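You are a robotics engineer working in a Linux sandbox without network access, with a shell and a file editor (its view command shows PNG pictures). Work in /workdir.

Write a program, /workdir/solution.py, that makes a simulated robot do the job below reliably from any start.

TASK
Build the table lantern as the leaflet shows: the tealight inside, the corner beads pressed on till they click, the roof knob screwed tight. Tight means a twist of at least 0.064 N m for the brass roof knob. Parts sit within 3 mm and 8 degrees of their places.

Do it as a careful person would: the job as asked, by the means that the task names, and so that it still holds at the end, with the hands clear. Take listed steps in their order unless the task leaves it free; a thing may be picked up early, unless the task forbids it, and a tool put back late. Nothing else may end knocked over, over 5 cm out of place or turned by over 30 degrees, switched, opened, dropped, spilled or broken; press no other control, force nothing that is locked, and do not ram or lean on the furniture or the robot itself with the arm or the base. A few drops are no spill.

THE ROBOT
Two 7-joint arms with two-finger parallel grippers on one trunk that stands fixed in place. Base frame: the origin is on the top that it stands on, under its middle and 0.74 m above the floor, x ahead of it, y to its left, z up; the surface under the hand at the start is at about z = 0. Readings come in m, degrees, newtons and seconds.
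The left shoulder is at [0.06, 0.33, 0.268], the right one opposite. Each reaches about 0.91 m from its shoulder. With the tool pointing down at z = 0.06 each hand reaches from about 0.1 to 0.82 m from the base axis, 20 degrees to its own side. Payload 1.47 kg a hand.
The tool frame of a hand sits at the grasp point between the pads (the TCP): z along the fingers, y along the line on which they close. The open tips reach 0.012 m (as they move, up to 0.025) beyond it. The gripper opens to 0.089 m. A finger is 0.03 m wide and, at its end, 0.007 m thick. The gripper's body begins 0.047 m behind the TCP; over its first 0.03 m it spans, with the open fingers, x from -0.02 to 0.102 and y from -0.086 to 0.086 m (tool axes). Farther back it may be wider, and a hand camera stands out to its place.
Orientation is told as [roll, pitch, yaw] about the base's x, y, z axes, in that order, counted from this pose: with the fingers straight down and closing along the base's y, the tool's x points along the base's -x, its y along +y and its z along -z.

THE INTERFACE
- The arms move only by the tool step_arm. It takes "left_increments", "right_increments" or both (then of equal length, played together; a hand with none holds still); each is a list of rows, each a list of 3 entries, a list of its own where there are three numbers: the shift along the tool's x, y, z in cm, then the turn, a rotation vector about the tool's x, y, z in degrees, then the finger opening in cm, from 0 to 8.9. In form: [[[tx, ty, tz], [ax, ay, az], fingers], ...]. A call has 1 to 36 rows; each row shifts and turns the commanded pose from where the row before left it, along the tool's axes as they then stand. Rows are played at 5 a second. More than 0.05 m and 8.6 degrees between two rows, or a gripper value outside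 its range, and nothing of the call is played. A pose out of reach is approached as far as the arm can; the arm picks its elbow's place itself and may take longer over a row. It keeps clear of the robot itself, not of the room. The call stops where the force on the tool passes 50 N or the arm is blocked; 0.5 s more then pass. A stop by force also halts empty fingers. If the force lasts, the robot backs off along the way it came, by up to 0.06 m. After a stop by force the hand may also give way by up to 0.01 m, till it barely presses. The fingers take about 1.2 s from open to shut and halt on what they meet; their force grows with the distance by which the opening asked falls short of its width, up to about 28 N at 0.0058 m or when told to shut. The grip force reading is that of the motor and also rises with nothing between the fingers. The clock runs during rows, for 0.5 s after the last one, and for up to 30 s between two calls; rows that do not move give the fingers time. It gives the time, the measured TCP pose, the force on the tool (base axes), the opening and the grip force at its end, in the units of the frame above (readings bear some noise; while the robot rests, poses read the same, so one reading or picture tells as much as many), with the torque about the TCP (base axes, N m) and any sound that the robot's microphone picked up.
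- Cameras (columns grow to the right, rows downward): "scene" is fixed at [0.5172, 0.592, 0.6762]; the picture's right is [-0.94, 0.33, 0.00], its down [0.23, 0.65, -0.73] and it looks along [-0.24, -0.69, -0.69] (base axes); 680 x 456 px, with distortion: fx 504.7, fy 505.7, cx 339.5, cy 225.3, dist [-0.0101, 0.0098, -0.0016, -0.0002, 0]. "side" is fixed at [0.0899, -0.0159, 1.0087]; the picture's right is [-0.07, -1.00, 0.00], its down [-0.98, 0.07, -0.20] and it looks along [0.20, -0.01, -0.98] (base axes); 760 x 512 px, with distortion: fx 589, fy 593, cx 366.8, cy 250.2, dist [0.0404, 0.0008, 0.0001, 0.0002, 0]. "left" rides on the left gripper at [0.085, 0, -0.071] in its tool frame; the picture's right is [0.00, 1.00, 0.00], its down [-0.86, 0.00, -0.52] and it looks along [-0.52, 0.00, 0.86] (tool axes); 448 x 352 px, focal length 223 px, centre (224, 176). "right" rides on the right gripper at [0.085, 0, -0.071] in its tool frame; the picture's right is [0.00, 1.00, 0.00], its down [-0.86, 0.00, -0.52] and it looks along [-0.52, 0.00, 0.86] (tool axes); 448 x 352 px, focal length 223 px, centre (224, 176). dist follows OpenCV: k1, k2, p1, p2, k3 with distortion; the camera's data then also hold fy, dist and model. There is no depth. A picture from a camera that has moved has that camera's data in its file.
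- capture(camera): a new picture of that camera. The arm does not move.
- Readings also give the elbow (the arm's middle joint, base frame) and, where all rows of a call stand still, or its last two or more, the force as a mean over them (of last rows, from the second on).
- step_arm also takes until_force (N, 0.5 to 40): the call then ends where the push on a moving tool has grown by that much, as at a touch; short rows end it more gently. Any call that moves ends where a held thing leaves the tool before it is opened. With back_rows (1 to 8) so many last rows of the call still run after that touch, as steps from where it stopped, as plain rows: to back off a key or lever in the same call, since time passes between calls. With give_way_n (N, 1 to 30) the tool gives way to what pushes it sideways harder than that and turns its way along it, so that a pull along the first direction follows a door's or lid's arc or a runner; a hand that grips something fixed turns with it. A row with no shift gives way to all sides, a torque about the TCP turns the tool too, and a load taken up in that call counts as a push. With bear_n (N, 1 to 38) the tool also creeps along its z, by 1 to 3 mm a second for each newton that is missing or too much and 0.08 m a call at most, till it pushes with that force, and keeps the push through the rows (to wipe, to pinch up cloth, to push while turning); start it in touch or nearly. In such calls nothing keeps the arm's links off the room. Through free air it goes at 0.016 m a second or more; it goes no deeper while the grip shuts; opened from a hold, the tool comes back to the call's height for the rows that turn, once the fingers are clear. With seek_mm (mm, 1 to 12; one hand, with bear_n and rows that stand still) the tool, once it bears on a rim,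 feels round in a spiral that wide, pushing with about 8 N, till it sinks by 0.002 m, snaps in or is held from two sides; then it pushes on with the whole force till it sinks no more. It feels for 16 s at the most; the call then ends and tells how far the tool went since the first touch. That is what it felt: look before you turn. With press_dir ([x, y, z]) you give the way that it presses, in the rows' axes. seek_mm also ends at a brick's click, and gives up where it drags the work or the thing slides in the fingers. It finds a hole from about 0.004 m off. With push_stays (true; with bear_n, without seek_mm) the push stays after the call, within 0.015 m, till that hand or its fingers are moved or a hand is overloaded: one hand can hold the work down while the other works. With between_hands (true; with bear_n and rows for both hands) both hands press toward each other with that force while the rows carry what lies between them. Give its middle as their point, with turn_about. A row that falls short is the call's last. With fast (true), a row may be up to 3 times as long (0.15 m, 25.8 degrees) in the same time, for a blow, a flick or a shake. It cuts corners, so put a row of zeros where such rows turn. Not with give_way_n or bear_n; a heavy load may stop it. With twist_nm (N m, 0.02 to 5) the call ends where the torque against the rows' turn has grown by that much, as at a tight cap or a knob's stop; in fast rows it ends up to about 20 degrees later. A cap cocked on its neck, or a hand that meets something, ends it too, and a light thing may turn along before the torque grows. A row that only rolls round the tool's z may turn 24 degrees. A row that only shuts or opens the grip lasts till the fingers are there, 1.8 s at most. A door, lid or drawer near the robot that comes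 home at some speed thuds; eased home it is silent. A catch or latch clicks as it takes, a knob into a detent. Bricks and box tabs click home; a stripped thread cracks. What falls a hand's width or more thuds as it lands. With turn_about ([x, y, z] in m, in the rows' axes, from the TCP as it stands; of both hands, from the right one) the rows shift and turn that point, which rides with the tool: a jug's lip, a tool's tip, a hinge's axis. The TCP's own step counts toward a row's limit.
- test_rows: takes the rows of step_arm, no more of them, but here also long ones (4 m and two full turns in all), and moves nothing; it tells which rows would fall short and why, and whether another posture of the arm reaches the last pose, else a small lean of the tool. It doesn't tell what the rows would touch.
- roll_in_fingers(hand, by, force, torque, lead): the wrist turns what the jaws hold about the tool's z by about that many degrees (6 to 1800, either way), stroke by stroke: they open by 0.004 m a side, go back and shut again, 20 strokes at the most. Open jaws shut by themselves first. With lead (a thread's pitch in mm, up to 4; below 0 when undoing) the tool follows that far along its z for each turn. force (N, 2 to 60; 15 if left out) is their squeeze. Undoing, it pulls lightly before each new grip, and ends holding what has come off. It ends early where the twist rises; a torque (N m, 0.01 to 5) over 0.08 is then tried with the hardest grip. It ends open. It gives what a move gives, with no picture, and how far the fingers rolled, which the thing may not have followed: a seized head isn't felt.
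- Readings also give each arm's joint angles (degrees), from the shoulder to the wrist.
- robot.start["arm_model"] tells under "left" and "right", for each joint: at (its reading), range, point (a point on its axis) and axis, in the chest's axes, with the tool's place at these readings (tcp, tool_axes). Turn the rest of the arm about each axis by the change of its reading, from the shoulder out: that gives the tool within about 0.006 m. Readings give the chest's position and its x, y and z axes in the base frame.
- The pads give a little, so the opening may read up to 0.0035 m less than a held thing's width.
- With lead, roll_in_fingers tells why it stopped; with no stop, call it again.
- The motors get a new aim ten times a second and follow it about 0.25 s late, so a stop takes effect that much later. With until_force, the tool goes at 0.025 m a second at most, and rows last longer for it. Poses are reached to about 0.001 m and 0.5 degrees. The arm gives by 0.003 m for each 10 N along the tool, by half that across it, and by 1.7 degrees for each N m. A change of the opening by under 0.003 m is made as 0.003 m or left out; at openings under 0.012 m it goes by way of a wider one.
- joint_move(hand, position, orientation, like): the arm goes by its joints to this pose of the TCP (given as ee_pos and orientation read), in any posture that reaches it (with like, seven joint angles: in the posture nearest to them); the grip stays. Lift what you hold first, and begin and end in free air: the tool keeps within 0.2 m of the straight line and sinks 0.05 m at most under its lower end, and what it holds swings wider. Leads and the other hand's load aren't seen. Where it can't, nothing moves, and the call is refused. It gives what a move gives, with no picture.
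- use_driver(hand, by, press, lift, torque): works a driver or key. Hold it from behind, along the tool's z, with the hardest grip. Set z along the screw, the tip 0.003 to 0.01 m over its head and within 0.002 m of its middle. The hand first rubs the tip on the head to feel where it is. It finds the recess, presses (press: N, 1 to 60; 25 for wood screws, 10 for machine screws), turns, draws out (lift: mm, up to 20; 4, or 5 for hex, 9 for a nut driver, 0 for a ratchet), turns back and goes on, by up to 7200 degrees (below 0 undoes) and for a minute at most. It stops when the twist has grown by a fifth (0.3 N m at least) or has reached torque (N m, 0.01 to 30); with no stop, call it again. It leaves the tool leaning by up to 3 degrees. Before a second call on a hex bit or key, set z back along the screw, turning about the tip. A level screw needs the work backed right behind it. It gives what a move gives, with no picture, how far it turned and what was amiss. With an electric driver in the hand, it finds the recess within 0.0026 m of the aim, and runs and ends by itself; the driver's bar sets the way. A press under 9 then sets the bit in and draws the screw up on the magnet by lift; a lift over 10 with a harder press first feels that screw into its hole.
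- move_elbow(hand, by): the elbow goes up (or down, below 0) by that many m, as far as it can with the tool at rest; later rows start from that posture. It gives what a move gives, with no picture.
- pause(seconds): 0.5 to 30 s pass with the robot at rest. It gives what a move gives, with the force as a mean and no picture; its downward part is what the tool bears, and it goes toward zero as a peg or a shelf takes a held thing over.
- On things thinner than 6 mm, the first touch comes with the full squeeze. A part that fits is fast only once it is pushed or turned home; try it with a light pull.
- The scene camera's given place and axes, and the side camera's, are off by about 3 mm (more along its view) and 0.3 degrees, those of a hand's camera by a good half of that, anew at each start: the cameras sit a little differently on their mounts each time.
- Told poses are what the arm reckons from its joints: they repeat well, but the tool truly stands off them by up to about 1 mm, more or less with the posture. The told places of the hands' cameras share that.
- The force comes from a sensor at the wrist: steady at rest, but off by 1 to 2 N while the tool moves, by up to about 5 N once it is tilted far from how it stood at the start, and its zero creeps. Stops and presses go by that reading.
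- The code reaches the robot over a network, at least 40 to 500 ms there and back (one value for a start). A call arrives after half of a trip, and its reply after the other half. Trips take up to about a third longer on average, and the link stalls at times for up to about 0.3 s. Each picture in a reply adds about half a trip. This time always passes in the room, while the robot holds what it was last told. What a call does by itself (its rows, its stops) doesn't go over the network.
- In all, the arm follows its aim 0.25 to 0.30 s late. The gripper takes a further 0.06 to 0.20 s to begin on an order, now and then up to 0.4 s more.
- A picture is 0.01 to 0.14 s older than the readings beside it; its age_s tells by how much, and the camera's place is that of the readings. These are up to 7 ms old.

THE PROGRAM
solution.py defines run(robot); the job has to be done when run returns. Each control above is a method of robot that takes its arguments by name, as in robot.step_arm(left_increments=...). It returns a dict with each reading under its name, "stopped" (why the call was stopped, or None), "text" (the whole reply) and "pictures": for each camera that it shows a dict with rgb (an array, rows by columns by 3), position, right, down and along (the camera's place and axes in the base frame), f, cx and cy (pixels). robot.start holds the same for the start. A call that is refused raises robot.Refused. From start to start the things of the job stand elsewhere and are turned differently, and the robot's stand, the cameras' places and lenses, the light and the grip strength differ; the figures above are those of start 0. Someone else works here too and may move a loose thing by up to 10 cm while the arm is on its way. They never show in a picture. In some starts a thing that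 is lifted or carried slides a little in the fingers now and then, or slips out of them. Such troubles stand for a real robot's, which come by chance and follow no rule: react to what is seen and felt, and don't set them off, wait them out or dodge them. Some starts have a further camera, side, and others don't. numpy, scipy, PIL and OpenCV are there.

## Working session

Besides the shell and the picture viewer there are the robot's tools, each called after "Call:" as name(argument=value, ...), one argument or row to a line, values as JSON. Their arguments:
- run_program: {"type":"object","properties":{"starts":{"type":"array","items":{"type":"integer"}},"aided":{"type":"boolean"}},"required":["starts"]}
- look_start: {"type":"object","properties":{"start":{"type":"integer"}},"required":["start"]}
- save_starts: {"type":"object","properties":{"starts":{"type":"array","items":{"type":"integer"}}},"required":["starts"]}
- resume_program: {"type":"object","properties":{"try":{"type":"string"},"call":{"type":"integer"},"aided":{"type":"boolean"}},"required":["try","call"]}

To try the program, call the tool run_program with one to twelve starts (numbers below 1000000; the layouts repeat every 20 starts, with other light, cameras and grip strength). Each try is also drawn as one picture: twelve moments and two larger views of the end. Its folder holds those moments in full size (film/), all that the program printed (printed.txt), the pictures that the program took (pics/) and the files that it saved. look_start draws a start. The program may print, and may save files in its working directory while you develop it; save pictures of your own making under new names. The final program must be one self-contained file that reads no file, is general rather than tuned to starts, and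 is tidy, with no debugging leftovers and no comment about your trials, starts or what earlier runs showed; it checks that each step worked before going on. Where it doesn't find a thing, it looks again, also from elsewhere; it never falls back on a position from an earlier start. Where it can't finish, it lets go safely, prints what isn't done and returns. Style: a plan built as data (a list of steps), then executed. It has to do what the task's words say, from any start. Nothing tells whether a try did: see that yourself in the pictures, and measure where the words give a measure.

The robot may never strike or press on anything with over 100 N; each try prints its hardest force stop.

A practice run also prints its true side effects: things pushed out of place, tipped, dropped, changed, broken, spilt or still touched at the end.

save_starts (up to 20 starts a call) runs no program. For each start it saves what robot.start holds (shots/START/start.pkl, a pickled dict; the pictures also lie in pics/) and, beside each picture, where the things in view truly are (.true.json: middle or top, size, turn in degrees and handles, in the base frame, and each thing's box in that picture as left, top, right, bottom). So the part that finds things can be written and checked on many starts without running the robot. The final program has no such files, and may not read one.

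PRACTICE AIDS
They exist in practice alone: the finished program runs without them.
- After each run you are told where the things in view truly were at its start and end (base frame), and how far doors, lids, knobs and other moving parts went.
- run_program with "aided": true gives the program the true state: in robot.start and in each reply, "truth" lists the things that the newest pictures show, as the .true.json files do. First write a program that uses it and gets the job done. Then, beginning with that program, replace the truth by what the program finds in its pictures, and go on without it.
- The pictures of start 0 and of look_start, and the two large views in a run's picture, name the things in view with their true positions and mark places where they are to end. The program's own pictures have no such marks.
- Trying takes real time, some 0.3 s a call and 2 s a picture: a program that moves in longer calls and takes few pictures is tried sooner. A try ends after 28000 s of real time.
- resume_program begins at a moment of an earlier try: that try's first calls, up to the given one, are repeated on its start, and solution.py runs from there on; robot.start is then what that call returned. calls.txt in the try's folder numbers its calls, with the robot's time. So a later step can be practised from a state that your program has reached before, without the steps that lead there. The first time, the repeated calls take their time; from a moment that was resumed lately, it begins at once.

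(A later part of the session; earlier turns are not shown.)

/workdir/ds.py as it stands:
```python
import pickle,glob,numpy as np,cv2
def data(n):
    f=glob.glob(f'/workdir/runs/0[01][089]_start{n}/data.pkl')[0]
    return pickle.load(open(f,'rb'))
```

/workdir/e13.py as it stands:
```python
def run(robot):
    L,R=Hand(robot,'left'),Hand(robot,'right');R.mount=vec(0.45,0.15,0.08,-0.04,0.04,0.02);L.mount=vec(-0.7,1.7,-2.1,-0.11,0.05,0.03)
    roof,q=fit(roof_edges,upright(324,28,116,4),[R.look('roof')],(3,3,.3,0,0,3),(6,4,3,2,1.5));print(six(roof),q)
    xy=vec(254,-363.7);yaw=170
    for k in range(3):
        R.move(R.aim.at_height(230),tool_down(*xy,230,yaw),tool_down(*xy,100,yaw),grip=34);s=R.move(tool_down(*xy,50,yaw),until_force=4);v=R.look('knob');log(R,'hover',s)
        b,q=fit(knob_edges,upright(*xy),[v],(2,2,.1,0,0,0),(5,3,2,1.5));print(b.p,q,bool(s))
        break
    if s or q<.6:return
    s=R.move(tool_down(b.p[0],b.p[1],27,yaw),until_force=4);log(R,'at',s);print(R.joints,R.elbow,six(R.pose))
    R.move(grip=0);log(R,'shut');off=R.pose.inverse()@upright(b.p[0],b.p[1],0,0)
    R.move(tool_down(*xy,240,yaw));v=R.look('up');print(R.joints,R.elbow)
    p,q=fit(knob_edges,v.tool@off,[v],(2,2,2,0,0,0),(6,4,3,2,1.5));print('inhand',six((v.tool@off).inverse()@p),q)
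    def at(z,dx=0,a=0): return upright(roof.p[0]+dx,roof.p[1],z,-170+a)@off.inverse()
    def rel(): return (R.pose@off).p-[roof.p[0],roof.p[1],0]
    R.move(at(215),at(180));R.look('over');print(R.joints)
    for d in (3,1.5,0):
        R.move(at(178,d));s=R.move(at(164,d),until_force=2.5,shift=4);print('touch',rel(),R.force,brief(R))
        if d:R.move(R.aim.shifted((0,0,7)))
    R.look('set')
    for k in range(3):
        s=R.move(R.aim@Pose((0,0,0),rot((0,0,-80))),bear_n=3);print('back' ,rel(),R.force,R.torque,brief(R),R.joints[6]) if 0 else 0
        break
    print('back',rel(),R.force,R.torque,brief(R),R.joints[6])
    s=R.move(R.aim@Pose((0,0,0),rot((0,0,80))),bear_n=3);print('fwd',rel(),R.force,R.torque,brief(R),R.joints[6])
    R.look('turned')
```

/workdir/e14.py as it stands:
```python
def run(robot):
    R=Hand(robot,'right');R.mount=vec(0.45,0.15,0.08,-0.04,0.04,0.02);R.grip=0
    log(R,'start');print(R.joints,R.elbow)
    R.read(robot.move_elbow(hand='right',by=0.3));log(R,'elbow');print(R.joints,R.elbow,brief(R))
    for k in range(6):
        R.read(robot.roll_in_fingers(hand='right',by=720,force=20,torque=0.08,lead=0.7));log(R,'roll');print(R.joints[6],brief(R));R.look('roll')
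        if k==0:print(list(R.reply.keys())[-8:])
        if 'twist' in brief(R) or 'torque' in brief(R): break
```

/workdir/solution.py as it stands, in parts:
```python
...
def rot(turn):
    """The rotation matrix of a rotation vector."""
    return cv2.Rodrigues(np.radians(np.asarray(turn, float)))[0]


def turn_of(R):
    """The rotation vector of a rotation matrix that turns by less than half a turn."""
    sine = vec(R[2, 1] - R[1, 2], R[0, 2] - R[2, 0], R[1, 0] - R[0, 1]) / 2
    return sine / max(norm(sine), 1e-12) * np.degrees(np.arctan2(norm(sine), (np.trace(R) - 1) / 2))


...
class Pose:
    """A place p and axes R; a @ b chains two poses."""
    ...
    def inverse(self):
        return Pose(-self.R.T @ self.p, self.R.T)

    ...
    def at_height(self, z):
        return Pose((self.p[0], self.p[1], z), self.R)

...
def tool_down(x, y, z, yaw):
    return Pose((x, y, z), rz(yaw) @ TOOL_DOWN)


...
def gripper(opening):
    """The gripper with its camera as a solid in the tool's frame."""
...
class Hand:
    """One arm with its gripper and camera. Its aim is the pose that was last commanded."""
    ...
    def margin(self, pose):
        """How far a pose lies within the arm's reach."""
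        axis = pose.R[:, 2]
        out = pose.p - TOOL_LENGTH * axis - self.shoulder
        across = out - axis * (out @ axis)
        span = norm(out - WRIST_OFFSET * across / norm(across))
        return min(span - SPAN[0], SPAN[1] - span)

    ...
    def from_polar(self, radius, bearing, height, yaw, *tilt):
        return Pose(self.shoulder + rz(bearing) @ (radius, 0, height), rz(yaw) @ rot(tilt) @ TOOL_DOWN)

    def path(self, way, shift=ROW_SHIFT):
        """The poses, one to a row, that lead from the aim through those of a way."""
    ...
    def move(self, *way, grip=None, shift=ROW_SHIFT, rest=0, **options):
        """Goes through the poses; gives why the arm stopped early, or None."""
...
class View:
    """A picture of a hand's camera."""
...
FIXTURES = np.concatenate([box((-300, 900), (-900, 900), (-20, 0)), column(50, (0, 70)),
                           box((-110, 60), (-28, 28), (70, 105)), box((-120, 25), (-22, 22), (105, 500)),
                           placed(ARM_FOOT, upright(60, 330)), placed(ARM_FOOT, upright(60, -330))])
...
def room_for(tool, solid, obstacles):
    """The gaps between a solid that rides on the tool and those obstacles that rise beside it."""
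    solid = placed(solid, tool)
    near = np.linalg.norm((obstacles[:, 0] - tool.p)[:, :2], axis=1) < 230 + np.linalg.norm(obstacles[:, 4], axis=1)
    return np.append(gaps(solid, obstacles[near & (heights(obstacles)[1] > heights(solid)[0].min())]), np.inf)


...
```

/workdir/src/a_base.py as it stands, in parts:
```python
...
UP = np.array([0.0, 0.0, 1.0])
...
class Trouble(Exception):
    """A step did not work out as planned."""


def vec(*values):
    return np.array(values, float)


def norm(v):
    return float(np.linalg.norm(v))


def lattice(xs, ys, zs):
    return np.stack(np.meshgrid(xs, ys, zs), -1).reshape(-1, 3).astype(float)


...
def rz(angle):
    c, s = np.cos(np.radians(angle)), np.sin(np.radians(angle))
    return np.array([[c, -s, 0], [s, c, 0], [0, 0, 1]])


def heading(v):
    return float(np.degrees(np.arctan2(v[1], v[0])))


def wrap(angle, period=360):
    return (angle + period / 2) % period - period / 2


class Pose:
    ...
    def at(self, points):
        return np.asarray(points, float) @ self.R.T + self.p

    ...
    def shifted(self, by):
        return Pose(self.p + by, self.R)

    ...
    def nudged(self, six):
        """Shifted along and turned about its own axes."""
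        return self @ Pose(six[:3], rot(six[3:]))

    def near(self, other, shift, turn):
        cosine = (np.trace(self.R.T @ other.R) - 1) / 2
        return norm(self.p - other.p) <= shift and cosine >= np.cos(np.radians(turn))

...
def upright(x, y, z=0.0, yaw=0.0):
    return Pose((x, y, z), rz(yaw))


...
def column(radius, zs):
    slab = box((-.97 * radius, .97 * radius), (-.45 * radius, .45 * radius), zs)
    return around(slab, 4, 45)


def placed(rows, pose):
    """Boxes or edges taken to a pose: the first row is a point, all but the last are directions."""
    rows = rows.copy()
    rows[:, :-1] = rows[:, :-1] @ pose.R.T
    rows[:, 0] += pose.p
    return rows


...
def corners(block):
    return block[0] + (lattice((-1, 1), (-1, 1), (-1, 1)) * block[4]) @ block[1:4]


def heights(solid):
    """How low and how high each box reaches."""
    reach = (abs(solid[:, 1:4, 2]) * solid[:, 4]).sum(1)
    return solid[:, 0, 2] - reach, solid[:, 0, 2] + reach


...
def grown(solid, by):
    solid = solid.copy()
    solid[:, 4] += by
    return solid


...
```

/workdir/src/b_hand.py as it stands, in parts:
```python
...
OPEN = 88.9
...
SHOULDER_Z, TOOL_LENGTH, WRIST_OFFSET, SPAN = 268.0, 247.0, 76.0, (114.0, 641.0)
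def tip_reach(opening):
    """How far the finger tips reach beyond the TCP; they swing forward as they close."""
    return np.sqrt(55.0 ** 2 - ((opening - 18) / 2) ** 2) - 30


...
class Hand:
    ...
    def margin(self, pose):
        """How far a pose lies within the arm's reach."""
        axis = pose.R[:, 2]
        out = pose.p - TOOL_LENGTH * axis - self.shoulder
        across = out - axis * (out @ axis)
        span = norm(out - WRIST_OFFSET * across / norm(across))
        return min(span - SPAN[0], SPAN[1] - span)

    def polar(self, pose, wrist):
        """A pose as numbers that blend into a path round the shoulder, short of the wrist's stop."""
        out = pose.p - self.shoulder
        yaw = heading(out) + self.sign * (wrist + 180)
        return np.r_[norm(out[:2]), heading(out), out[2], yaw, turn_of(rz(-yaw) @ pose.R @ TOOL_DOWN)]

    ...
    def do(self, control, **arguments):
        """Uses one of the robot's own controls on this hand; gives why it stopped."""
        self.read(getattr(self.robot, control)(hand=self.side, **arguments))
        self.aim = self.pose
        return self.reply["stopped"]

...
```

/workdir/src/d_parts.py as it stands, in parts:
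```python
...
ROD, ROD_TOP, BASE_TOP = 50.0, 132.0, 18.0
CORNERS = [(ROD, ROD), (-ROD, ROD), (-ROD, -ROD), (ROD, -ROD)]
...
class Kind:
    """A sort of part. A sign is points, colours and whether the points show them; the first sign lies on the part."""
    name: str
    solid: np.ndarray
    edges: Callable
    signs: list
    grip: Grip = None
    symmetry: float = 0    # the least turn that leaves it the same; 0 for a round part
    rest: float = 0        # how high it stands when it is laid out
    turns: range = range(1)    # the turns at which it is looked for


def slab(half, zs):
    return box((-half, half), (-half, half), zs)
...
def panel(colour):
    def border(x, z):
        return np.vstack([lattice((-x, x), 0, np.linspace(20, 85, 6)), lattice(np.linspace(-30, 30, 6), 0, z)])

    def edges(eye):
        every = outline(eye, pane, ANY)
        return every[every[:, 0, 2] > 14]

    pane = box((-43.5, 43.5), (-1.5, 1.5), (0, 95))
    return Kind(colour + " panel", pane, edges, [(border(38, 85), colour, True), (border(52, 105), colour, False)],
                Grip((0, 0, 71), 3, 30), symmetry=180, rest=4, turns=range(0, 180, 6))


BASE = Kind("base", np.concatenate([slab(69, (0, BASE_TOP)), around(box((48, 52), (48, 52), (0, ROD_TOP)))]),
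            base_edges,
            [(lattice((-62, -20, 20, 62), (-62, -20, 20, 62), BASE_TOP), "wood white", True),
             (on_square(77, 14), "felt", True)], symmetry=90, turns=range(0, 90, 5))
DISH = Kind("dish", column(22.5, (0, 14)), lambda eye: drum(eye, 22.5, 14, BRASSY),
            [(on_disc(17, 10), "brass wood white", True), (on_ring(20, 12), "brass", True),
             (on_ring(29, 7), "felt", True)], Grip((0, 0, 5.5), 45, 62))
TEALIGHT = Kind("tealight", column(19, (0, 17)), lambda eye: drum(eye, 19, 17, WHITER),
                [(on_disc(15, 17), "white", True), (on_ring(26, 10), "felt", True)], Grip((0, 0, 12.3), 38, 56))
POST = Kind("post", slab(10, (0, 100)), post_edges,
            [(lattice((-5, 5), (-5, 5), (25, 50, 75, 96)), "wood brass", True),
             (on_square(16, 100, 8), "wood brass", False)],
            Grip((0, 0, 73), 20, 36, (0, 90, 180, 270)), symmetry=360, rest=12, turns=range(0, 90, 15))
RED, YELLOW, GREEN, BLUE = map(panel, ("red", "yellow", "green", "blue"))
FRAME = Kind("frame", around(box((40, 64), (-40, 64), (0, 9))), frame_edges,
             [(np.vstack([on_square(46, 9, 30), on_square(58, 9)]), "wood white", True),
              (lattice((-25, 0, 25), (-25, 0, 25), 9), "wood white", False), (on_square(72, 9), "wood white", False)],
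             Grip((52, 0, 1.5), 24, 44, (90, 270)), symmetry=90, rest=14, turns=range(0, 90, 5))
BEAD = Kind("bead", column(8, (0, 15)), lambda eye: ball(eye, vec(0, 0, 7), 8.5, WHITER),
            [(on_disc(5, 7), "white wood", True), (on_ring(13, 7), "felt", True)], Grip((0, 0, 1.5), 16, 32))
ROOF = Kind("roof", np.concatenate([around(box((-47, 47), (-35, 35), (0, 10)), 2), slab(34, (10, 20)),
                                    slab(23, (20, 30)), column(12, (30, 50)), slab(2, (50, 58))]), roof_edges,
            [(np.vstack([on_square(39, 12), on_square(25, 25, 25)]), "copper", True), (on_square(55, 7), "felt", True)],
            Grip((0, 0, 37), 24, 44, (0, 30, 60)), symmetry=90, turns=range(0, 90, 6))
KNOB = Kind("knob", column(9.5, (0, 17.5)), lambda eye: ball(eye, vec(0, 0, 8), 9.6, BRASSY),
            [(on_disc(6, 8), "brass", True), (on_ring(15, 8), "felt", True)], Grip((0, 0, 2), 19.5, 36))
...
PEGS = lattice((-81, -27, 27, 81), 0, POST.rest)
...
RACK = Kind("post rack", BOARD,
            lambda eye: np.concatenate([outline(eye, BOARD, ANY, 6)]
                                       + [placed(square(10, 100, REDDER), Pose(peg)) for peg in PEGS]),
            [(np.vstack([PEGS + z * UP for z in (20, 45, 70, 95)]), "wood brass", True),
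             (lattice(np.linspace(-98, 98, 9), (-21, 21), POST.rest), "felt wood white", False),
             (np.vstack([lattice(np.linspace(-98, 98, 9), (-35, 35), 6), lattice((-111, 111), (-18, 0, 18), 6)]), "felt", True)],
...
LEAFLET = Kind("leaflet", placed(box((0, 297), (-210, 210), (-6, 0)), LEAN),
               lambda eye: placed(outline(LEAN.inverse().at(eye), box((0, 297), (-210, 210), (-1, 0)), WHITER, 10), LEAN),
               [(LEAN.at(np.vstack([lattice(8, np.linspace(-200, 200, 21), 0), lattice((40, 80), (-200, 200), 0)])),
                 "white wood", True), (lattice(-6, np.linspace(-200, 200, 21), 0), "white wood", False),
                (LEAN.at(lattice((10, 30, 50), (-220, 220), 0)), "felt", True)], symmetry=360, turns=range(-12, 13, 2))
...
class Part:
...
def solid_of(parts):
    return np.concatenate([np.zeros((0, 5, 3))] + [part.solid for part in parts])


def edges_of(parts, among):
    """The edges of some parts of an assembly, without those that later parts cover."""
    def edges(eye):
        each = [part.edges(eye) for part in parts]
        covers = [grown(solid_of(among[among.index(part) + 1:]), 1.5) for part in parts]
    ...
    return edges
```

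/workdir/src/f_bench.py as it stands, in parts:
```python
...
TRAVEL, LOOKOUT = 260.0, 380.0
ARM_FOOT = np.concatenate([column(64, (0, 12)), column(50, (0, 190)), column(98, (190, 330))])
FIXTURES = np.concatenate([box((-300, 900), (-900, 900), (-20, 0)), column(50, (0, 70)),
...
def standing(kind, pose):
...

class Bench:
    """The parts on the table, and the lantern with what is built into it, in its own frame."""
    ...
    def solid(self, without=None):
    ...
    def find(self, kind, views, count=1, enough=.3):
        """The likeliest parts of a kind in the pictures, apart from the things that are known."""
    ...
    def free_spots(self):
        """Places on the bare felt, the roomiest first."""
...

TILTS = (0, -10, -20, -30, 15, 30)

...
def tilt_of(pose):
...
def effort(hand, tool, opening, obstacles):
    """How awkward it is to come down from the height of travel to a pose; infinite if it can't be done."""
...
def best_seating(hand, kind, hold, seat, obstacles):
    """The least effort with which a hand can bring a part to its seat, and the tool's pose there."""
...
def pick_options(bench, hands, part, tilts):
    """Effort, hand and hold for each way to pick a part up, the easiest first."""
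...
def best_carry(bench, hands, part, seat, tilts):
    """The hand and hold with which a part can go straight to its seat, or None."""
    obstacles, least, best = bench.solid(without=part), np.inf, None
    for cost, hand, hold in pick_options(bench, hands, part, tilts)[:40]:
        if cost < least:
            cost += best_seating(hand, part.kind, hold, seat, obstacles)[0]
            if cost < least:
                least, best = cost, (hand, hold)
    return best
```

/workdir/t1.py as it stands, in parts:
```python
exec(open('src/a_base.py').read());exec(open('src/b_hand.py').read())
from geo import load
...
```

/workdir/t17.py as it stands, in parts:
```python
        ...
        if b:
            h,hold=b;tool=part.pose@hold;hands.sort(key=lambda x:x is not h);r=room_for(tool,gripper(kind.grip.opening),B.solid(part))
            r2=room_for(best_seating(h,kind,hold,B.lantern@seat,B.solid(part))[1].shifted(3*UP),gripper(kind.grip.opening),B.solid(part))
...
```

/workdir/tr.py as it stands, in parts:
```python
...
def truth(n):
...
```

```bash
cd /workdir; cat > t18.py <<'E'
from tr import truth
from ds import data
import numpy as np
for n in range(20):
    a=[t for t in truth(n) if 'base' in t['name']];b=[t for t in data(n+20)[1] if 'base' in t['name']]
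    print(n,[(t['centre'][:2],t['yaw']) for t in a+b],'r%.0f'%np.hypot(b[0]['centre'][0]*1000-60,b[0]['centre'][1]*1000+330))
E
python t18.py
cat > e16.py <<'E'

def run(robot):
    R=Hand(robot,'right');L=Hand(robot,'left')
    L.move(L.aim.at_height(380),tool_down(140,640,380,160))
    R.move(R.aim.at_height(260),R.from_polar(300,0,-8,180,0,0,0))
    def test(*way):
        poses=[R.aim]+R.path(way)
        poses=poses[:1]+poses[1:][::-1][::2][::-1]
        steps=[a.inverse()@b for a,b in zip(poses,poses[1:])]
        return robot.test_rows(right_increments=[[(s.p/10).tolist(),turn_of(s.R).tolist(),3] for s in steps])['text']
    for r in(125,144):
      for yaw in(90,-90):
        s=f'r{r} yaw{yaw}: '
        for t in(-40,-30,-20,-10,0,10,20,30,40):
            p=tool_down(60+r,-330,89,yaw)@Pose(R=rot((0,t,0)))@Pose((0,0,-24));x=test(p.at_height(260),p)
            s+=f'{t}({R.margin(p):.0f},{room_for(p,gripper(30),FIXTURES):.0f}){"+" if "every row" in x else "~" if "another post" in x else "-"} '
        print(s)
E
cat src/[a-f]_*.py e16.py > solution.py
```

```text
0 [([0.319, 0.032], -86.0), ([0.319, 0.032], -86.0)] r445
1 [([0.331, 0.036], -100.0), ([0.331, 0.036], -100.0)] r455
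2 [([0.344, -0.007], -6.0), ([0.344, -0.007], -6.0)] r430
3 [([0.347, -0.103], -91.0), ([0.347, -0.103], -91.0)] r366
4 [([0.253, -0.306], 95.0), ([0.253, -0.306], 95.0)] r194
5 [([0.359, 0.003], -77.0), ([0.359, 0.003], -77.0)] r448
6 [([0.347, 0.01], -90.0), ([0.347, 0.01], -90.0)] r445
7 [([0.35, 0.041], -92.0), ([0.35, 0.041], -92.0)] r471
8 [([0.387, -0.193], 91.0), ([0.387, -0.193], 91.0)] r355
9 [([0.232, -0.019], 80.0), ([0.232, -0.019], 80.0)] r355
10 [([0.343, -0.02], -89.0), ([0.343, -0.02], -89.0)] r420
11 [([0.233, 0.014], -99.0), ([0.233, 0.014], -99.0)] r385
12 [([0.218, 0.018], -149.0), ([0.218, 0.018], -149.0)] r382
13 [([0.301, -0.034], -93.0), ([0.301, -0.034], -93.0)] r382
14 [([0.322, 0.018], 169.0), ([0.322, 0.018], 169.0)] r436
15 [([0.337, -0.031], -95.0), ([0.337, -0.031], -95.0)] r408
16 [([0.364, -0.286], -87.0), ([0.364, -0.286], -87.0)] r307
17 [([0.338, 0.03], 96.0), ([0.338, 0.03], 96.0)] r455
18 [([0.269, 0.016], 93.0), ([0.269, 0.016], 93.0)] r404
19 [([0.335, 0.005], -174.0), ([0.335, 0.005], -174.0)] r433
```

Call:
run_program(
  starts=[4],
)

```text
start 4: the program ran to its end; ended at 15 s after 38 calls; force stops 0; side effects: none; picture: runs/022_start4/film.png
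truly, at the start (base frame, m): lantern base middle [0.253, -0.306, 0.066], turned 95.0 degrees; brass tealight dish middle [0.446, -0.616, 0.007], turned -101.0 degrees; tealight middle [0.251, -0.502, 0.009], turned -35.0 degrees; grooved post middle [0.469, -0.004, 0.062], turned 92.0 degrees; grooved post middle [0.471, -0.057, 0.062], turned -178.0 degrees; grooved post middle [0.473, -0.111, 0.062], turned 92.0 degrees; grooved post middle [0.475, -0.165, 0.062], turned -178.0 degrees; red window panel middle [0.494, -0.397, 0.052], turned -88.0 degrees; yellow window panel middle [0.419, -0.516, 0.052], turned -88.0 degrees; green window panel middle [0.498, -0.513, 0.052], turned -88.0 degrees; blue window panel middle [0.414, -0.4, 0.052], turned -88.0 degrees; square frame middle [0.294, -0.053, 0.019], turned -103.0 degrees; copper roof middle [0.138, -0.507, 0.029], turned 83.0 degrees; white corner bead middle [0.431, -0.242, 0.008], turned -151.0 degrees; white corner bead middle [0.36, -0.469, 0.008], turned 142.0 degrees; white corner bead middle [0.387, -0.269, 0.008], turned -5.0 degrees
truly, at the end (base frame, m): lantern base middle [0.253, -0.306, 0.066], turned 95.0 degrees; brass tealight dish middle [0.446, -0.616, 0.007], turned -101.0 degrees; tealight middle [0.251, -0.502, 0.009], turned -35.0 degrees; grooved post middle [0.469, -0.004, 0.062], turned 92.0 degrees; grooved post middle [0.471, -0.057, 0.062], turned -178.0 degrees; grooved post middle [0.473, -0.111, 0.062], turned 92.0 degrees; grooved post middle [0.475, -0.165, 0.062], turned -178.0 degrees; red window panel middle [0.494, -0.397, 0.052], turned -88.0 degrees; yellow window panel middle [0.419, -0.516, 0.052], turned -88.0 degrees; green window panel middle [0.498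, -0.513, 0.052], turned -88.0 degrees; blue window panel middle [0.414, -0.4, 0.052], turned -88.0 degrees; square frame middle [0.294, -0.053, 0.019], turned -103.0 degrees; copper roof middle [0.138, -0.507, 0.029], turned 83.0 degrees; white corner bead middle [0.431, -0.242, 0.008], turned -151.0 degrees; white corner bead middle [0.36, -0.469, 0.008], turned 142.0 degrees; white corner bead middle [0.387, -0.269, 0.008], turned -5.0 degrees
r125 yaw90: -40(50,-16)- -30(26,-28)- -20(7,-28)- -10(-6,-28)- 0(-10,-26)- 10(-6,-28)- 20(7,-28)- 30(26,-28)- 40(50,-16)- 
r125 yaw-90: -40(50,-16)- -30(26,-28)- -20(7,-28)- -10(-6,-28)- 0(-10,-26)- 10(-6,-28)- 20(7,-28)- 30(26,-28)- 40(50,-16)- 
r144 yaw90: -40(58,-2)+ -30(35,-9)- -20(17,-9)- -10(5,-9)- 0(0,-9)- 10(5,-9)- 20(17,-9)- 30(35,-9)+ 40(58,-2)+ 
r144 yaw-90: -40(58,-2)+ -30(35,-9)+ -20(17,-9)- -10(5,-9)- 0(0,-9)- 10(5,-9)- 20(17,-9)- 30(35,-9)- 40(58,-2)+
```

```bash
cd /workdir; python - <<'E'
s=open('src/f_bench.py').read()
s=s.replace("ARM_FOOT = np.concatenate([column(64, (0, 12)), column(50, (0, 190)), column(98, (190, 330))])","ARM_FOOT = np.concatenate([column(64, (0, 12)), column(56, (0, 330))])")
s=s.replace("TILTS = (0, -10, -20, -30, 15, 30)","TILTS = (0, -10, -20, -30, 15, 30, 40)")
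open('src/f_bench.py','w').write(s)
s=open('src/b_hand.py').read()
s=s.replace('''        return min(span - SPAN[0], SPAN[1] - span)''','''        beside_shoulder = norm((pose.p - 200 * axis - self.shoulder)[:2])
        return min(span - SPAN[0], SPAN[1] - span, beside_shoulder - 172)''')
open('src/b_hand.py','w').write(s)
E
cat > src/g_job.py <<'E'


# ---------------------------------------------------------------- the work

HOVER, GENTLY, GUARD = 100.0, 4.0, 6.0
SURVEY = {"left": (130, -100), "right": (-20, -250, -480)}
NUDGES = ((0, 0), (0, 0), (.9, 0), (-.9, 0), (0, .9), (0, -.9), (0, 0))
TIGHT = .064


class Job:
    """The robot at the bench. One hand works while the other waits at its side."""

    def __init__(self, robot):
        self.hands = [Hand(robot, side) for side in ("right", "left")]
        self.bench = Bench()
        self.held = None    # the part between the fingers, in the tool's frame

    @property
    def hand(self):
        return self.hands[0]

    # ------------------------------------------------ moving

    def go(self, *way, **options):
        stopped = self.hand.move(*way, **options)
        if stopped or (way and not self.hand.pose.near(way[-1], 4, 2)):
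            raise Trouble(stopped or "the arm fell short")

    def load(self):
        return np.concatenate([gripper(self.hand.grip), solid_of([self.held] if self.held else [])])

    def travel(self, goal, grip=None):
        """Goes to a pose: up, across at a safe height, and down with care."""
        hand, obstacles = self.hand, self.bench.solid()
        if not (hand.aim.at_height(0).near(goal.at_height(0), 15, 10)):
            start, end = (pose.at_height(max(pose.p[2], TRAVEL)) for pose in (hand.aim, goal))
            a, b = (hand.polar(pose, hand.wrist(pose)) for pose in (start, end))
            bearing = np.clip((a[1] + b[1]) / 2, -50, 50)
            middle = [hand.from_polar(min((a[0] + b[0]) / 2, 380), bearing, max(c[2], a[2], b[2]),
                                      c[3] + bearing - c[1], *c[4:]) for c in (a, (a + b) / 2, b)]
            ways = [[end]] * (abs(a[1] - b[1]) < 40) + [[middle[1], end], [middle[0], middle[2], end]]
            way = max(ways, key=lambda way: min([20] + [room_for(pose, self.load(), obstacles)
                                                        for pose in hand.path([start] + way) if pose.p[2] >= TRAVEL - 1]))
            self.go(start)
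            self.go(*way, grip=grip)
            if hand.elbow[2] < 400 and hand.margin(end) > 60:
                hand.do("move_elbow", by=.3)
                self.go(end)
        self.go(goal, grip=grip, **({"until_force": GUARD} if goal.p[2] < hand.aim.p[2] - 1 < 300 else {}))

    def park(self):
        self.travel(tool_down(140, 640 * self.hand.sign, LOOKOUT, 160 * self.hand.sign))

    def use(self, hand):
        if hand is not self.hand:
            self.park()
            self.hands.reverse()

    # ------------------------------------------------ looking

    def survey(self, variant=0):
        """Pictures of the whole table; each variant is taken from other places."""
        x, turn = ((320, 0), (230, 30), (400, -30))[variant % 3]
        views = []
        for hand in list(self.hands):
            self.use(hand)
            for y in SURVEY[hand.side]:
                self.travel(tool_down(x, y, LOOKOUT, (90 + turn) * hand.sign), grip=OPEN)
                views.append(hand.look())
        self.bench.views = views
        return views

    def look_over(self, place):
        """Pictures of a place from high above, from two sides."""
        hand = self.hand
        out = place - hand.shoulder
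        for wrist in (-60, 60):
            yaw = heading(out) + hand.sign * (wrist + 180)
            self.travel(hand.from_polar(np.clip(norm(out[:2]), 220, 560), heading(out), 40, yaw, 0, 0, 0), grip=OPEN)
            yield hand.look()

    def search(self, kind, last_seen=None):
        """Looks for a part round where it was last seen, then all over the table."""
        if last_seen is not None:
            for part in self.bench.find(kind, list(self.look_over(last_seen)), enough=.45):
                return part
        for variant in (1, 2, 0):
            for part in self.bench.find(kind, self.survey(variant)):
                return part
        raise GiveUp(f"the {kind.name} is nowhere to be seen")

    def measure(self, part, view, doubt):
        """Puts a loose part's pose right from a close picture."""
        kind, shifts = part.kind, (0, -doubt, doubt) if doubt > 2 else (0,)
        guesses = [part.pose.nudged((x, y, 0, 0, 0, turn)) for x in shifts for y in shifts for turn in kind.lookalikes]
        blinds = self.bench.solid(without=part)[1:]
        pose, share = max((fit(kind.edges, guess, [view], (3, 3, .7, kind.lean, .3, 4), (5, 3, 2, 1.5), blinds)
                           for guess in guesses), key=lambda result: result[1])
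        if share < .5:
            raise Missing(part)
        part.pose = upright(*pose.p[:2], part.pose.p[2], pose.yaw if kind.symmetry else 0)

    def measure_lantern(self, views, mount_spread=0):
        bench = self.bench
        edges = edges_of([part for part in bench.built if part.kind in (BASE, POST, FRAME)], bench.built)
        blinds = grown(bench.solid()[1:], -.6)
        if self.held:
            blinds = np.concatenate([blinds, grown(placed(self.held.solid, self.hand.pose), 1)])
        guess = standing(BASE, bench.lantern)
        pose, share = max((fit(edges, guess, views, (3, 3, .6, .15, .15, 2), reaches, blinds, mount_spread)
                           for reaches in ((4, 3, 2, 1.5), (12, 8, 5, 3, 2, 1.5))), key=lambda result: result[1])
        if share < .5:
            raise Missing(bench.built[0])
        bench.lantern = pose

    def measure_held(self, view):
        """Finds how the part lies between the pads, where it may have slid or swung."""
        pads, kind = Pose((0, 0, 18)), self.held.kind
        part = Part(kind, pads.inverse() @ self.held.pose)

        def edges(eye):
            return part.edges(eye) * vec(1, 1, 0)[:, None]

        guesses = [(0, 0, 0)] + [(x, z, swing) for x in (-3, 0, 3) for z in (0, 4) for swing in (-5, 0, 5)]
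        results = [fit(edges, (self.hand.pose @ pads).nudged((x, 0, z, 0, swing, 0)), [view], (2, .4, 2, .4, 2, .5))
                   for x, z, swing in guesses]
        pose, share = results[0] if results[0][1] > max(share for _, share in results) - .08 \
            else max(results, key=lambda result: result[1])
        if share < .4:
            raise Trouble(f"the {kind.name} is not seen between the fingers")
        self.held.pose = self.hand.pose.inverse() @ pose @ part.pose

    def calibrate(self):
        """Learns how the hand's camera is mounted by looking at the lantern from all round."""
        hand, middle = self.hand, self.bench.lantern.p
        low = heights(solid_of(self.bench.built))[1].max() + 45
        poses = [tool_down(*middle[:2], height, heading(middle - hand.shoulder) + hand.sign * (wrist + 180))
                 for wrist, height in ((-135, TRAVEL), (-45, low), (45, TRAVEL), (135, low))]
        if hand.calibrated or min(hand.margin(pose) for pose in poses) < 0:
            return
        views = []
        for pose in poses:
            self.travel(pose, grip=OPEN)
            views.append(hand.look())
        self.measure_lantern(views, mount_spread=1.7)
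        hand.calibrated = True

    # ------------------------------------------------ handling

    def take(self, part, choose):
        """Picks a part up with the hand and the hold that choose() gives for it."""
        kind = part.kind
        for _ in range(3):
            hand, hold = choose()
            self.use(hand)
            self.calibrate()
            over = (part.pose @ hold).shifted(HOVER * UP)
            self.travel(over, grip=kind.grip.opening)
            self.measure(part, hand.look(), doubt=4)
            if effort(hand, part.pose @ hold, kind.grip.opening, self.bench.solid(without=part)) < np.inf \
                    and over.near((part.pose @ hold).shifted(HOVER * UP), 15, 10):
                break
        self.travel((part.pose @ hold).shifted(HOVER * UP))
        self.go(part.pose @ hold, until_force=GENTLY)
        self.measure(part, hand.look(), doubt=0)
        if not hand.pose.near(part.pose @ hold, 1.5, 1.5):
            self.go(part.pose @ hold, until_force=GENTLY)
        self.go(grip=0)
        if abs(hand.width - kind.grip.width) > 2:
            raise Missing(part)
        self.held = Part(kind, hand.pose.inverse() @ part.pose)
        self.bench.loose.remove(part)
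        self.go(hand.aim.shifted(25 * UP), until_force=20)

    def let_go(self):
        self.go(grip=self.held.kind.grip.opening)
        self.held = None
        self.go(self.hand.aim.shifted(45 * UP), until_force=GUARD)

    def lower(self, goal, force=GENTLY):
        """Lowers the held part till it touches; gives how far it then is above where the goal puts it."""
        self.hand.move(goal.shifted(-4 * UP), until_force=force, shift=4.5)
        if abs(self.hand.width - self.held.kind.grip.width) > 2:
            raise Trouble(f"the {self.held.kind.name} has left the fingers")
        return self.hand.pose.p[2] - goal.p[2]

    def seating(self, seat):
        """The tool's pose that brings the held part to a seat."""
        cost, goal = best_seating(self.hand, self.held.kind, self.held.pose.inverse(), seat, self.bench.solid())
        if cost == np.inf:
            raise Trouble(f"the {self.held.kind.name} can't be brought to its place as it is held")
        return goal

    def put_aside(self, step):
        """Stands the held part on the felt where it can be taken up again for its step."""
        bench, kind = self.bench, self.held.kind
        radius = np.linalg.norm(corners(kind.solid[0])[:, :2], axis=1).max()
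        options = []
        for spot, room in bench.free_spots()[:150:3]:
            there = Part(kind, upright(*spot[:2], 0, (self.hand.pose @ self.held.pose).yaw))
            cost, goal = best_seating(self.hand, kind, self.held.pose.inverse(), there.pose, bench.solid())
            if room > radius + 10 and cost < 30 and len(options) < 5:
                carry = best_carry(bench, self.hands, there, bench.lantern @ step.seat, step.tilts)
                options += [(cost + carry[0], goal)] if carry else []
        if not options:
            raise GiveUp(f"there is no room to put the {kind.name} down")
        goal = min(options, key=lambda option: option[0])[1]
        self.travel(goal.shifted(30 * UP))
        self.measure_held(self.hand.look())
        goal = self.seating(upright(*(goal @ self.held.pose).p[:2], 0, (goal @ self.held.pose).yaw))
        self.travel(goal.shifted(15 * UP))
        self.lower(goal)
        part = Part(kind, upright(*(self.hand.pose @ self.held.pose).p[:2], 0, (self.hand.pose @ self.held.pose).yaw))
        bench.loose.append(part)
        self.let_go()
        return part

    def fetch(self, step):
        """Gets the step's part into a hand that can fit it, by way of the table if need be."""
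        bench, kind = self.bench, step.kind
        if not any(part.kind is kind for part in bench.loose):
            bench.loose.append(self.search(kind))

        def carry(part):
            return best_carry(bench, self.hands, part, bench.lantern @ step.seat, step.tilts)

        def choose():
            options = [carry(part)] if carry(part) else pick_options(bench, self.hands, part, TILTS)
            if not options:
                raise GiveUp(f"the {kind.name} is out of reach")
            return options[0][1:]

        part = min((part for part in bench.loose if part.kind is kind), key=lambda part: (carry(part) or [np.inf])[0])
        for _ in range(2):
            self.take(part, choose)
            hold = self.held.pose.inverse()
            if best_seating(self.hand, kind, hold, bench.lantern @ step.seat, bench.solid())[0] < np.inf \
                    and tilt_of(hold) < max(np.abs(step.tilts)) + 3:
                return
            part = self.put_aside(step)
        raise Trouble(f"found no grip on the {kind.name} that gets it to its place")

    def line_up(self, step):
        """Hovers over the seat and measures it and the held part; gives the tool's pose that seats the part."""
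        bench, above = self.bench, (step.entry - step.seat.p[2] + 22) * UP
        hosts = [part for part in bench.built if part.kind is step.host and norm((part.pose.p - step.seat.p)[:2]) < 60]
        goal = self.seating(bench.lantern @ step.seat)
        for _ in range(3):
            self.travel(goal.shifted(above))
            view = self.hand.look()
            self.measure_held(view)
            self.measure_lantern([view])
            where = bench.lantern
            if hosts:
                blinds = np.concatenate([grown(bench.solid()[1:], -.6), grown(placed(self.held.solid, view.tool), 1)])
                pose, share = fit(edges_of(hosts, bench.built), where, [view], (.6, .6, .1, 0, 0, .5), (3, 2, 1.5), blinds)
                where = pose if share > .5 else where
            goal, before = self.seating(upright(*where.at(step.seat.p), (where @ step.seat).yaw)), goal
            if goal.near(before, 4, 2):
                break
        return goal

    def insert(self, step):
        """Lowers the held part into its seat; where it lands on a rim, lifts it and tries again."""
        depth = step.entry - step.seat.p[2]
        for nudge in NUDGES:
            goal = self.line_up(step).shifted(rz(self.hand.pose.yaw) @ (*nudge, 0))
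            self.go(goal.shifted((depth + 5) * UP), until_force=GUARD)
            left = self.lower(goal)
            if step.slack < left < depth - 1.5:
                left = self.lower(goal, 2 * GENTLY)
            if left <= step.slack:
                return
            self.go(goal.shifted((depth + 22) * UP), until_force=20)
        raise Trouble(f"the {step.kind.name} does not go in")

    # ------------------------------------------------ the steps

    def take_stock(self, step):
        """Finds the base and the laid-out parts."""
        bench = self.bench
        for hand in self.hands:
            hand.move(hand.aim.at_height(LOOKOUT))
        self.use(self.hands[1])
        views = self.survey()
        bench.lantern = (bench.find(BASE, views) or [self.search(BASE)])[0].pose
        bench.lantern = upright(*bench.lantern.p, wrap(bench.lantern.yaw, 90))
        for kind, count in STOCK:
            bench.loose += bench.find(kind, views, count)
        if not any(part.kind is RACK for part in bench.loose):
            bench.loose.append(self.search(RACK))
        bench.loose += [Part(POST, rack.pose @ Pose(peg)) for rack in bench.loose if rack.kind is RACK for peg in PEGS]

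    def fit_part(self, step):
        if not self.held:
            self.fetch(step)
        self.insert(step)
        self.bench.built.append(Part(step.kind, step.seat))
        self.let_go()

    def press_home(self, step):
        """Presses a bead with the shut fingers until it clicks."""
        hand = self.hand
        if "snap" in hand.heard:
            hand.heard = ""
            return
        self.measure_lantern([hand.look()])
        top = self.bench.lantern.at(step.seat.p + 15 * UP)
        goal = tool_down(*(top + tip_reach(0) * UP), hand.aim.yaw)
        self.go(goal.shifted(25 * UP), grip=0, until_force=GUARD)
        hand.move(goal.shifted(-2 * UP), until_force=GENTLY, shift=4.5)
        for force in (12, 22, 31, 38):
            if "snap" not in hand.heard:
                hand.move(rest=8, bear_n=force, give_way_n=2)
        clicked, hand.heard = "snap" in hand.heard, ""
        self.go(hand.aim.shifted(30 * UP))
        if not clicked:
            raise Trouble("the bead did not click")

    def screw_on(self, step):
        """Sets the knob on its stud and turns it until it is tight."""
        hand = self.hand
        if not self.held:
            self.fetch(step)
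        hand = self.hand
        self.insert(step)
        for _ in range(6):
            if hand.do("roll_in_fingers", by=720, force=20, torque=.08, lead=.7):
                break
        else:
            raise Trouble("the knob does not get tight")
        self.go(grip=step.kind.grip.opening)
        self.go(rest=4)
        zero = hand.twist
        self.go(grip=0)
        for _ in range(12):
            hand.move(hand.aim.nudged((0, 0, 0, 0, 0, 3)), rest=4, bear_n=6)
            if hand.twist - zero > 1.5 * TIGHT:
                break
        self.bench.built.append(Part(step.kind, step.seat))
        self.let_go()

    def stand_back(self, step):
        self.park()

    # ------------------------------------------------ when a step goes wrong

    def recover(self, trouble):
        hand, bench = self.hand, self.bench
        lost = None
        if self.held and abs(hand.width - self.held.kind.grip.width) > 2:
            lost, self.held = Part(self.held.kind, hand.pose @ self.held.pose), None
        if not self.held:
            hand.move(grip=min(hand.width + 14, OPEN))
        hand.move(hand.aim.at_height(max(hand.aim.p[2], TRAVEL)), until_force=25)
        if isinstance(trouble, Missing):
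            lost = trouble.part
        if lost and lost.kind is BASE:
            before, bench.lantern = bench.lantern, None
            pose = self.search(BASE, before.p).pose
            bench.lantern = upright(*pose.p, before.yaw + wrap(pose.yaw - before.yaw, 90))
        elif lost:
            bench.loose = [part for part in bench.loose if part is not lost]
            bench.loose.append(self.search(lost.kind, lost.pose.p))


# ---------------------------------------------------------------- the plan

@dataclass
class Step:
    """The seat is in the lantern's frame. At entry the part's underside passes the first rim that it can land on,
    and within slack of its seat it is home. The host is the sort of part that it goes into."""
    name: str
    action: Callable
    kind: Kind = None
    seat: Pose = None
    entry: float = 0
    slack: float = 2
    host: Kind = None
    tilts: tuple = TILTS


STOCK = ((LEAFLET, 1), (RACK, 1), (FRAME, 1), (ROOF, 1), (RED, 1), (GREEN, 1), (BLUE, 1), (YELLOW, 1),
         (DISH, 1), (TEALIGHT, 1), (KNOB, 1), (BEAD, 4))
SIDES = ((BLUE, 0), (GREEN, 270), (YELLOW, 180), (RED, 90))

PLAN = [
    Step("find the parts", Job.take_stock),
    Step("dish into the base", Job.fit_part, DISH, upright(0, 0, 14), entry=BASE_TOP),
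    Step("tealight into the dish", Job.fit_part, TEALIGHT, upright(0, 0, 16), entry=28, slack=3, host=DISH),
    *[Step(f"post {k + 1} onto its rod", Job.fit_part, POST, upright(*corner, 14, 90 * k), entry=ROD_TOP)
      for k, corner in enumerate(CORNERS)],
    *[Step(f"{kind.name} between its posts", Job.fit_part, kind, upright(0, 0, 0, turn) @ upright(0, ROD, BASE_TOP),
           entry=114, host=POST) for kind, turn in SIDES],
    Step("frame onto the rods", Job.fit_part, FRAME, upright(0, 0, 114), entry=ROD_TOP),
    *[step for k, corner in enumerate(CORNERS) for step in (
        Step(f"bead {k + 1} onto its rod", Job.fit_part, BEAD, upright(*corner, 123), entry=ROD_TOP, slack=4),
        Step(f"bead {k + 1} pressed till it clicks", Job.press_home, BEAD, upright(*corner, 123)))],
    Step("roof onto the frame", Job.fit_part, ROOF, upright(0, 0, 116), entry=123, slack=2.5, host=FRAME),
    Step("knob screwed tight", Job.screw_on, KNOB, upright(0, 0, 170.3), entry=174, slack=1.5, host=ROOF, tilts=(0,)),
    Step("hands clear", Job.stand_back),
]
TRIES = 6


def run(robot):
    job = Job(robot)
    for number, step in enumerate(PLAN):
        trouble = None
        for _ in range(TRIES):
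            try:
                if trouble:
                    job.recover(trouble)
                step.action(job, step)
                break
            except (Trouble, robot.Refused) as error:
                trouble = error
                print(f"{step.name}: {error}")
                if isinstance(error, GiveUp):
                    break
        else:
            trouble = GiveUp()
        if isinstance(trouble, GiveUp):
            print("Not done: " + "; ".join(step.name for step in PLAN[number:]))
            return
    print("The lantern is built.")
E
python - <<'E'
s=open('/workdir/src/a_base.py').read()
s=s.replace('''    """A step did not work out as planned."""
''','''    """A step did not work out as planned."""


class Missing(Trouble):
    """A part is not where it was."""

    def __init__(self, part):
        super().__init__(f"the {part.kind.name} is not where it was")
        self.part = part


class GiveUp(Trouble):
    """Trying again will not help."""
''')
open('/workdir/src/a_base.py','w').write(s)
s=open('/workdir/src/d_parts.py').read()
s=s.replace('''    turns: range = range(1)    # the turns at which it is looked for
''','''    turns: range = range(1)    # the turns at which it is looked for
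    lookalikes: tuple = (0,)   # turns that only a close look tells apart
    lean: float = .3
''')
s=s.replace("rest=4, turns=range(0, 180, 6))","rest=4, turns=range(0, 180, 6), lean=4)")
s=s.replace("rest=12, turns=range(0, 90, 15))","rest=12, turns=range(0, 90, 15),\n            lookalikes=(0, 90, 180, 270))")
open('/workdir/src/d_parts.py','w').write(s)
s=open('/workdir/src/f_bench.py').read()
s=s.replace('''"""The hand and hold with which a part can go straight to its seat, or None."""''','''"""Effort, hand and hold with which a part best goes straight to its seat, or None."""''').replace("least, best = cost, (hand, hold)","least, best = cost, (cost, hand, hold)")
open('/workdir/src/f_bench.py','w').write(s)
s=open('/workdir/t17.py').read()
s=s.replace("h,hold=b;","_,h,hold=b;")
open('/workdir/t17.py','w').write(s)
E
cat > dev.py <<'E'


# ======== development logging (not part of the final program)
import pickle,time as _time
np.set_printoptions(precision=2,suppress=True,linewidth=200)
_log=open('log.txt','w');_st={'t':0,'n':0,'job':None,'step':''};_print=print
def L(*a): _print('%5.0f'%_st['t'],*a,file=_log,flush=True)
def print(*a): L('!!',*a);_print('t%.0f'%_st['t'],str(a[0])[:150])
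def six(p): return np.r_[p.p,turn_of(rz(-p.yaw)@p.R)[:2],wrap(p.yaw)]
def sixt(p): return np.r_[p.p,turn_of(p.R)]
_read=Hand.read
def read(self,r):
    _read(self,r);_st['t']=r.get('t',0)
    x=[l for l in r['text'].split('\n') if not l.startswith(('left','right','chest','t:')) and l.strip()]
    x=' | '.join(x).replace("the force on the tool changed by as much as was asked; the commanded pose now lies on the row's line, as far along as the tool got",'TOUCH')
    if x and 'TOUCH' not in x[-8:]: L('   text',x[:330])
    if self.elbow[2]<330: L('   LOW ELBOW',self.side,self.elbow)
Hand.read=read
def look(self):
    r=self.robot.capture(camera=self.side);pic=r['pictures'][self.side];job=_st['job']
    rec=dict(pic,side=self.side,tool=(self.pose.p,self.pose.R),width=self.width,mount=self.mount,tag=_st['step'][:14],truth=r.get('truth'),t=_st['t'],
      held=job.held and (job.held.kind.name,job.held.pose.p,job.held.pose.R),lantern=job.bench.lantern and (job.bench.lantern.p,job.bench.lantern.R),
      built=[(p.kind.name,p.pose.p,p.pose.R) for p in job.bench.built],loose=[(p.kind.name,p.pose.p,p.pose.R) for p in job.bench.loose])
    with open('views.pkl','ab') as f: pickle.dump(rec,f)
    L('  look',_st['n'],self.side[0],self.pose.p.round(),'yaw %.0f tilt %.0f'%(wrap(self.pose.yaw),tilt_of(self.pose)),'q7 %.0f/%.0f'%(self.joints[6],self.wrist(self.pose)),'elb %.0f'%self.elbow[2],'w %.1f'%self.width);_st['n']+=1
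    return View(self,pic)
Hand.look=look
_fit=fit;_shares=[]
def fit(*a,**k):
    r=_fit(*a,**k);_shares.append(r[1]);return r
def _wrap(cls,name,after):
    f=getattr(cls,name)
    def g(self,*a,**k):
        _shares.clear();before=after(self,None,None,*a,**k);r='FAIL'
        try: r=f(self,*a,**k);return r
        finally: after(self,before if before is not None else 0,r,*a,**k)
    setattr(cls,name,g)
def sh(): return 'share %.2f (first %.2f)'%(max(_shares),_shares[0]) if _shares else ''
def a_measure(s,b,r,part,view,**k):
    if b is None: return part.pose
    L('    part',part.kind.name,six(b.inverse()@part.pose)[[0,1,5]],sh(),r or '')
def a_lantern(s,b,r,*a,**k):
    if b is None: return s.bench.lantern
    L('    lantern',six(s.bench.lantern),sh(),s.hand.mount if k else '',r or '')
def a_held(s,b,r,*a,**k):
    if b is None: return s.held.pose
    P=Pose((0,0,18));L('    held',sixt(P.inverse()@s.held.pose@b.inverse()@P),sh(),r or '')
def a_lower(s,b,r,goal,*a,**k):
    if b is None: return 1
    L('    lower',r if r=='FAIL' else round(r,1),'off',(s.hand.pose.p-goal.p)[:2],'F',s.hand.reply[s.hand.side+'_force'],a,'stop' if s.hand.reply['stopped'] else 'free')
def a_find(s,b,r,kind,*a,**k):
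    if b is None: return 1
    L('    find',kind.name,r if r=='FAIL' else [six(p.pose)[[0,1,5]].round().tolist() for p in r])
def a_line(s,b,r,step):
    if b is None: return 1
    if r!='FAIL': L('    host shift',(s.bench.lantern@step.seat).inverse().at((r@s.held.pose).p),sh() and _shares[-1])
_wrap(Job,'measure',a_measure);_wrap(Job,'measure_lantern',a_lantern);_wrap(Job,'measure_held',a_held);_wrap(Job,'lower',a_lower);_wrap(Bench,'find',a_find);_wrap(Job,'line_up',a_line)
for _s in PLAN:
    def _a(job,step,f=_s.action):
        _st['job'],_st['step']=job,step.name;L('==',step.name);return f(job,step)
    _s.action=_a
_move=Hand.move
def move(self,*a,**k):
    r=_move(self,*a,**k)
    if 'bear_n' in k: L('    bear',k['bear_n'],self.pose.p,'yaw %.1f'%self.pose.yaw,'twist',self.twist,self.reply[self.side+'_force'])
    return r
Hand.move=move
_run=run
def run(robot):
    t0=_time.time()
    try: _run(robot)
    finally: L('real %.0f s'%(_time.time()-t0))
E
cat > mk.sh <<'E'
#!/bin/bash
cd /workdir; if [ "$1" = final ]; then cat src/[a-g]_*.py > solution.py; else cat src/[a-g]_*.py dev.py > solution.py; fi; python -c "exec(open('solution.py').read().replace(\"open('log.txt','w')\",'None'))"
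E
chmod +x mk.sh; ./mk.sh; python t17.py "[24]"
```

```text
24 8s dis:r tea:r pos:r pos:l pos:l t15 pos:r blu:r gre:r yel:r red:r t30 fra:r bea:r g10 bea:r t20 bea:r t20 bea:r roo:r t10 kno:r  9s
```

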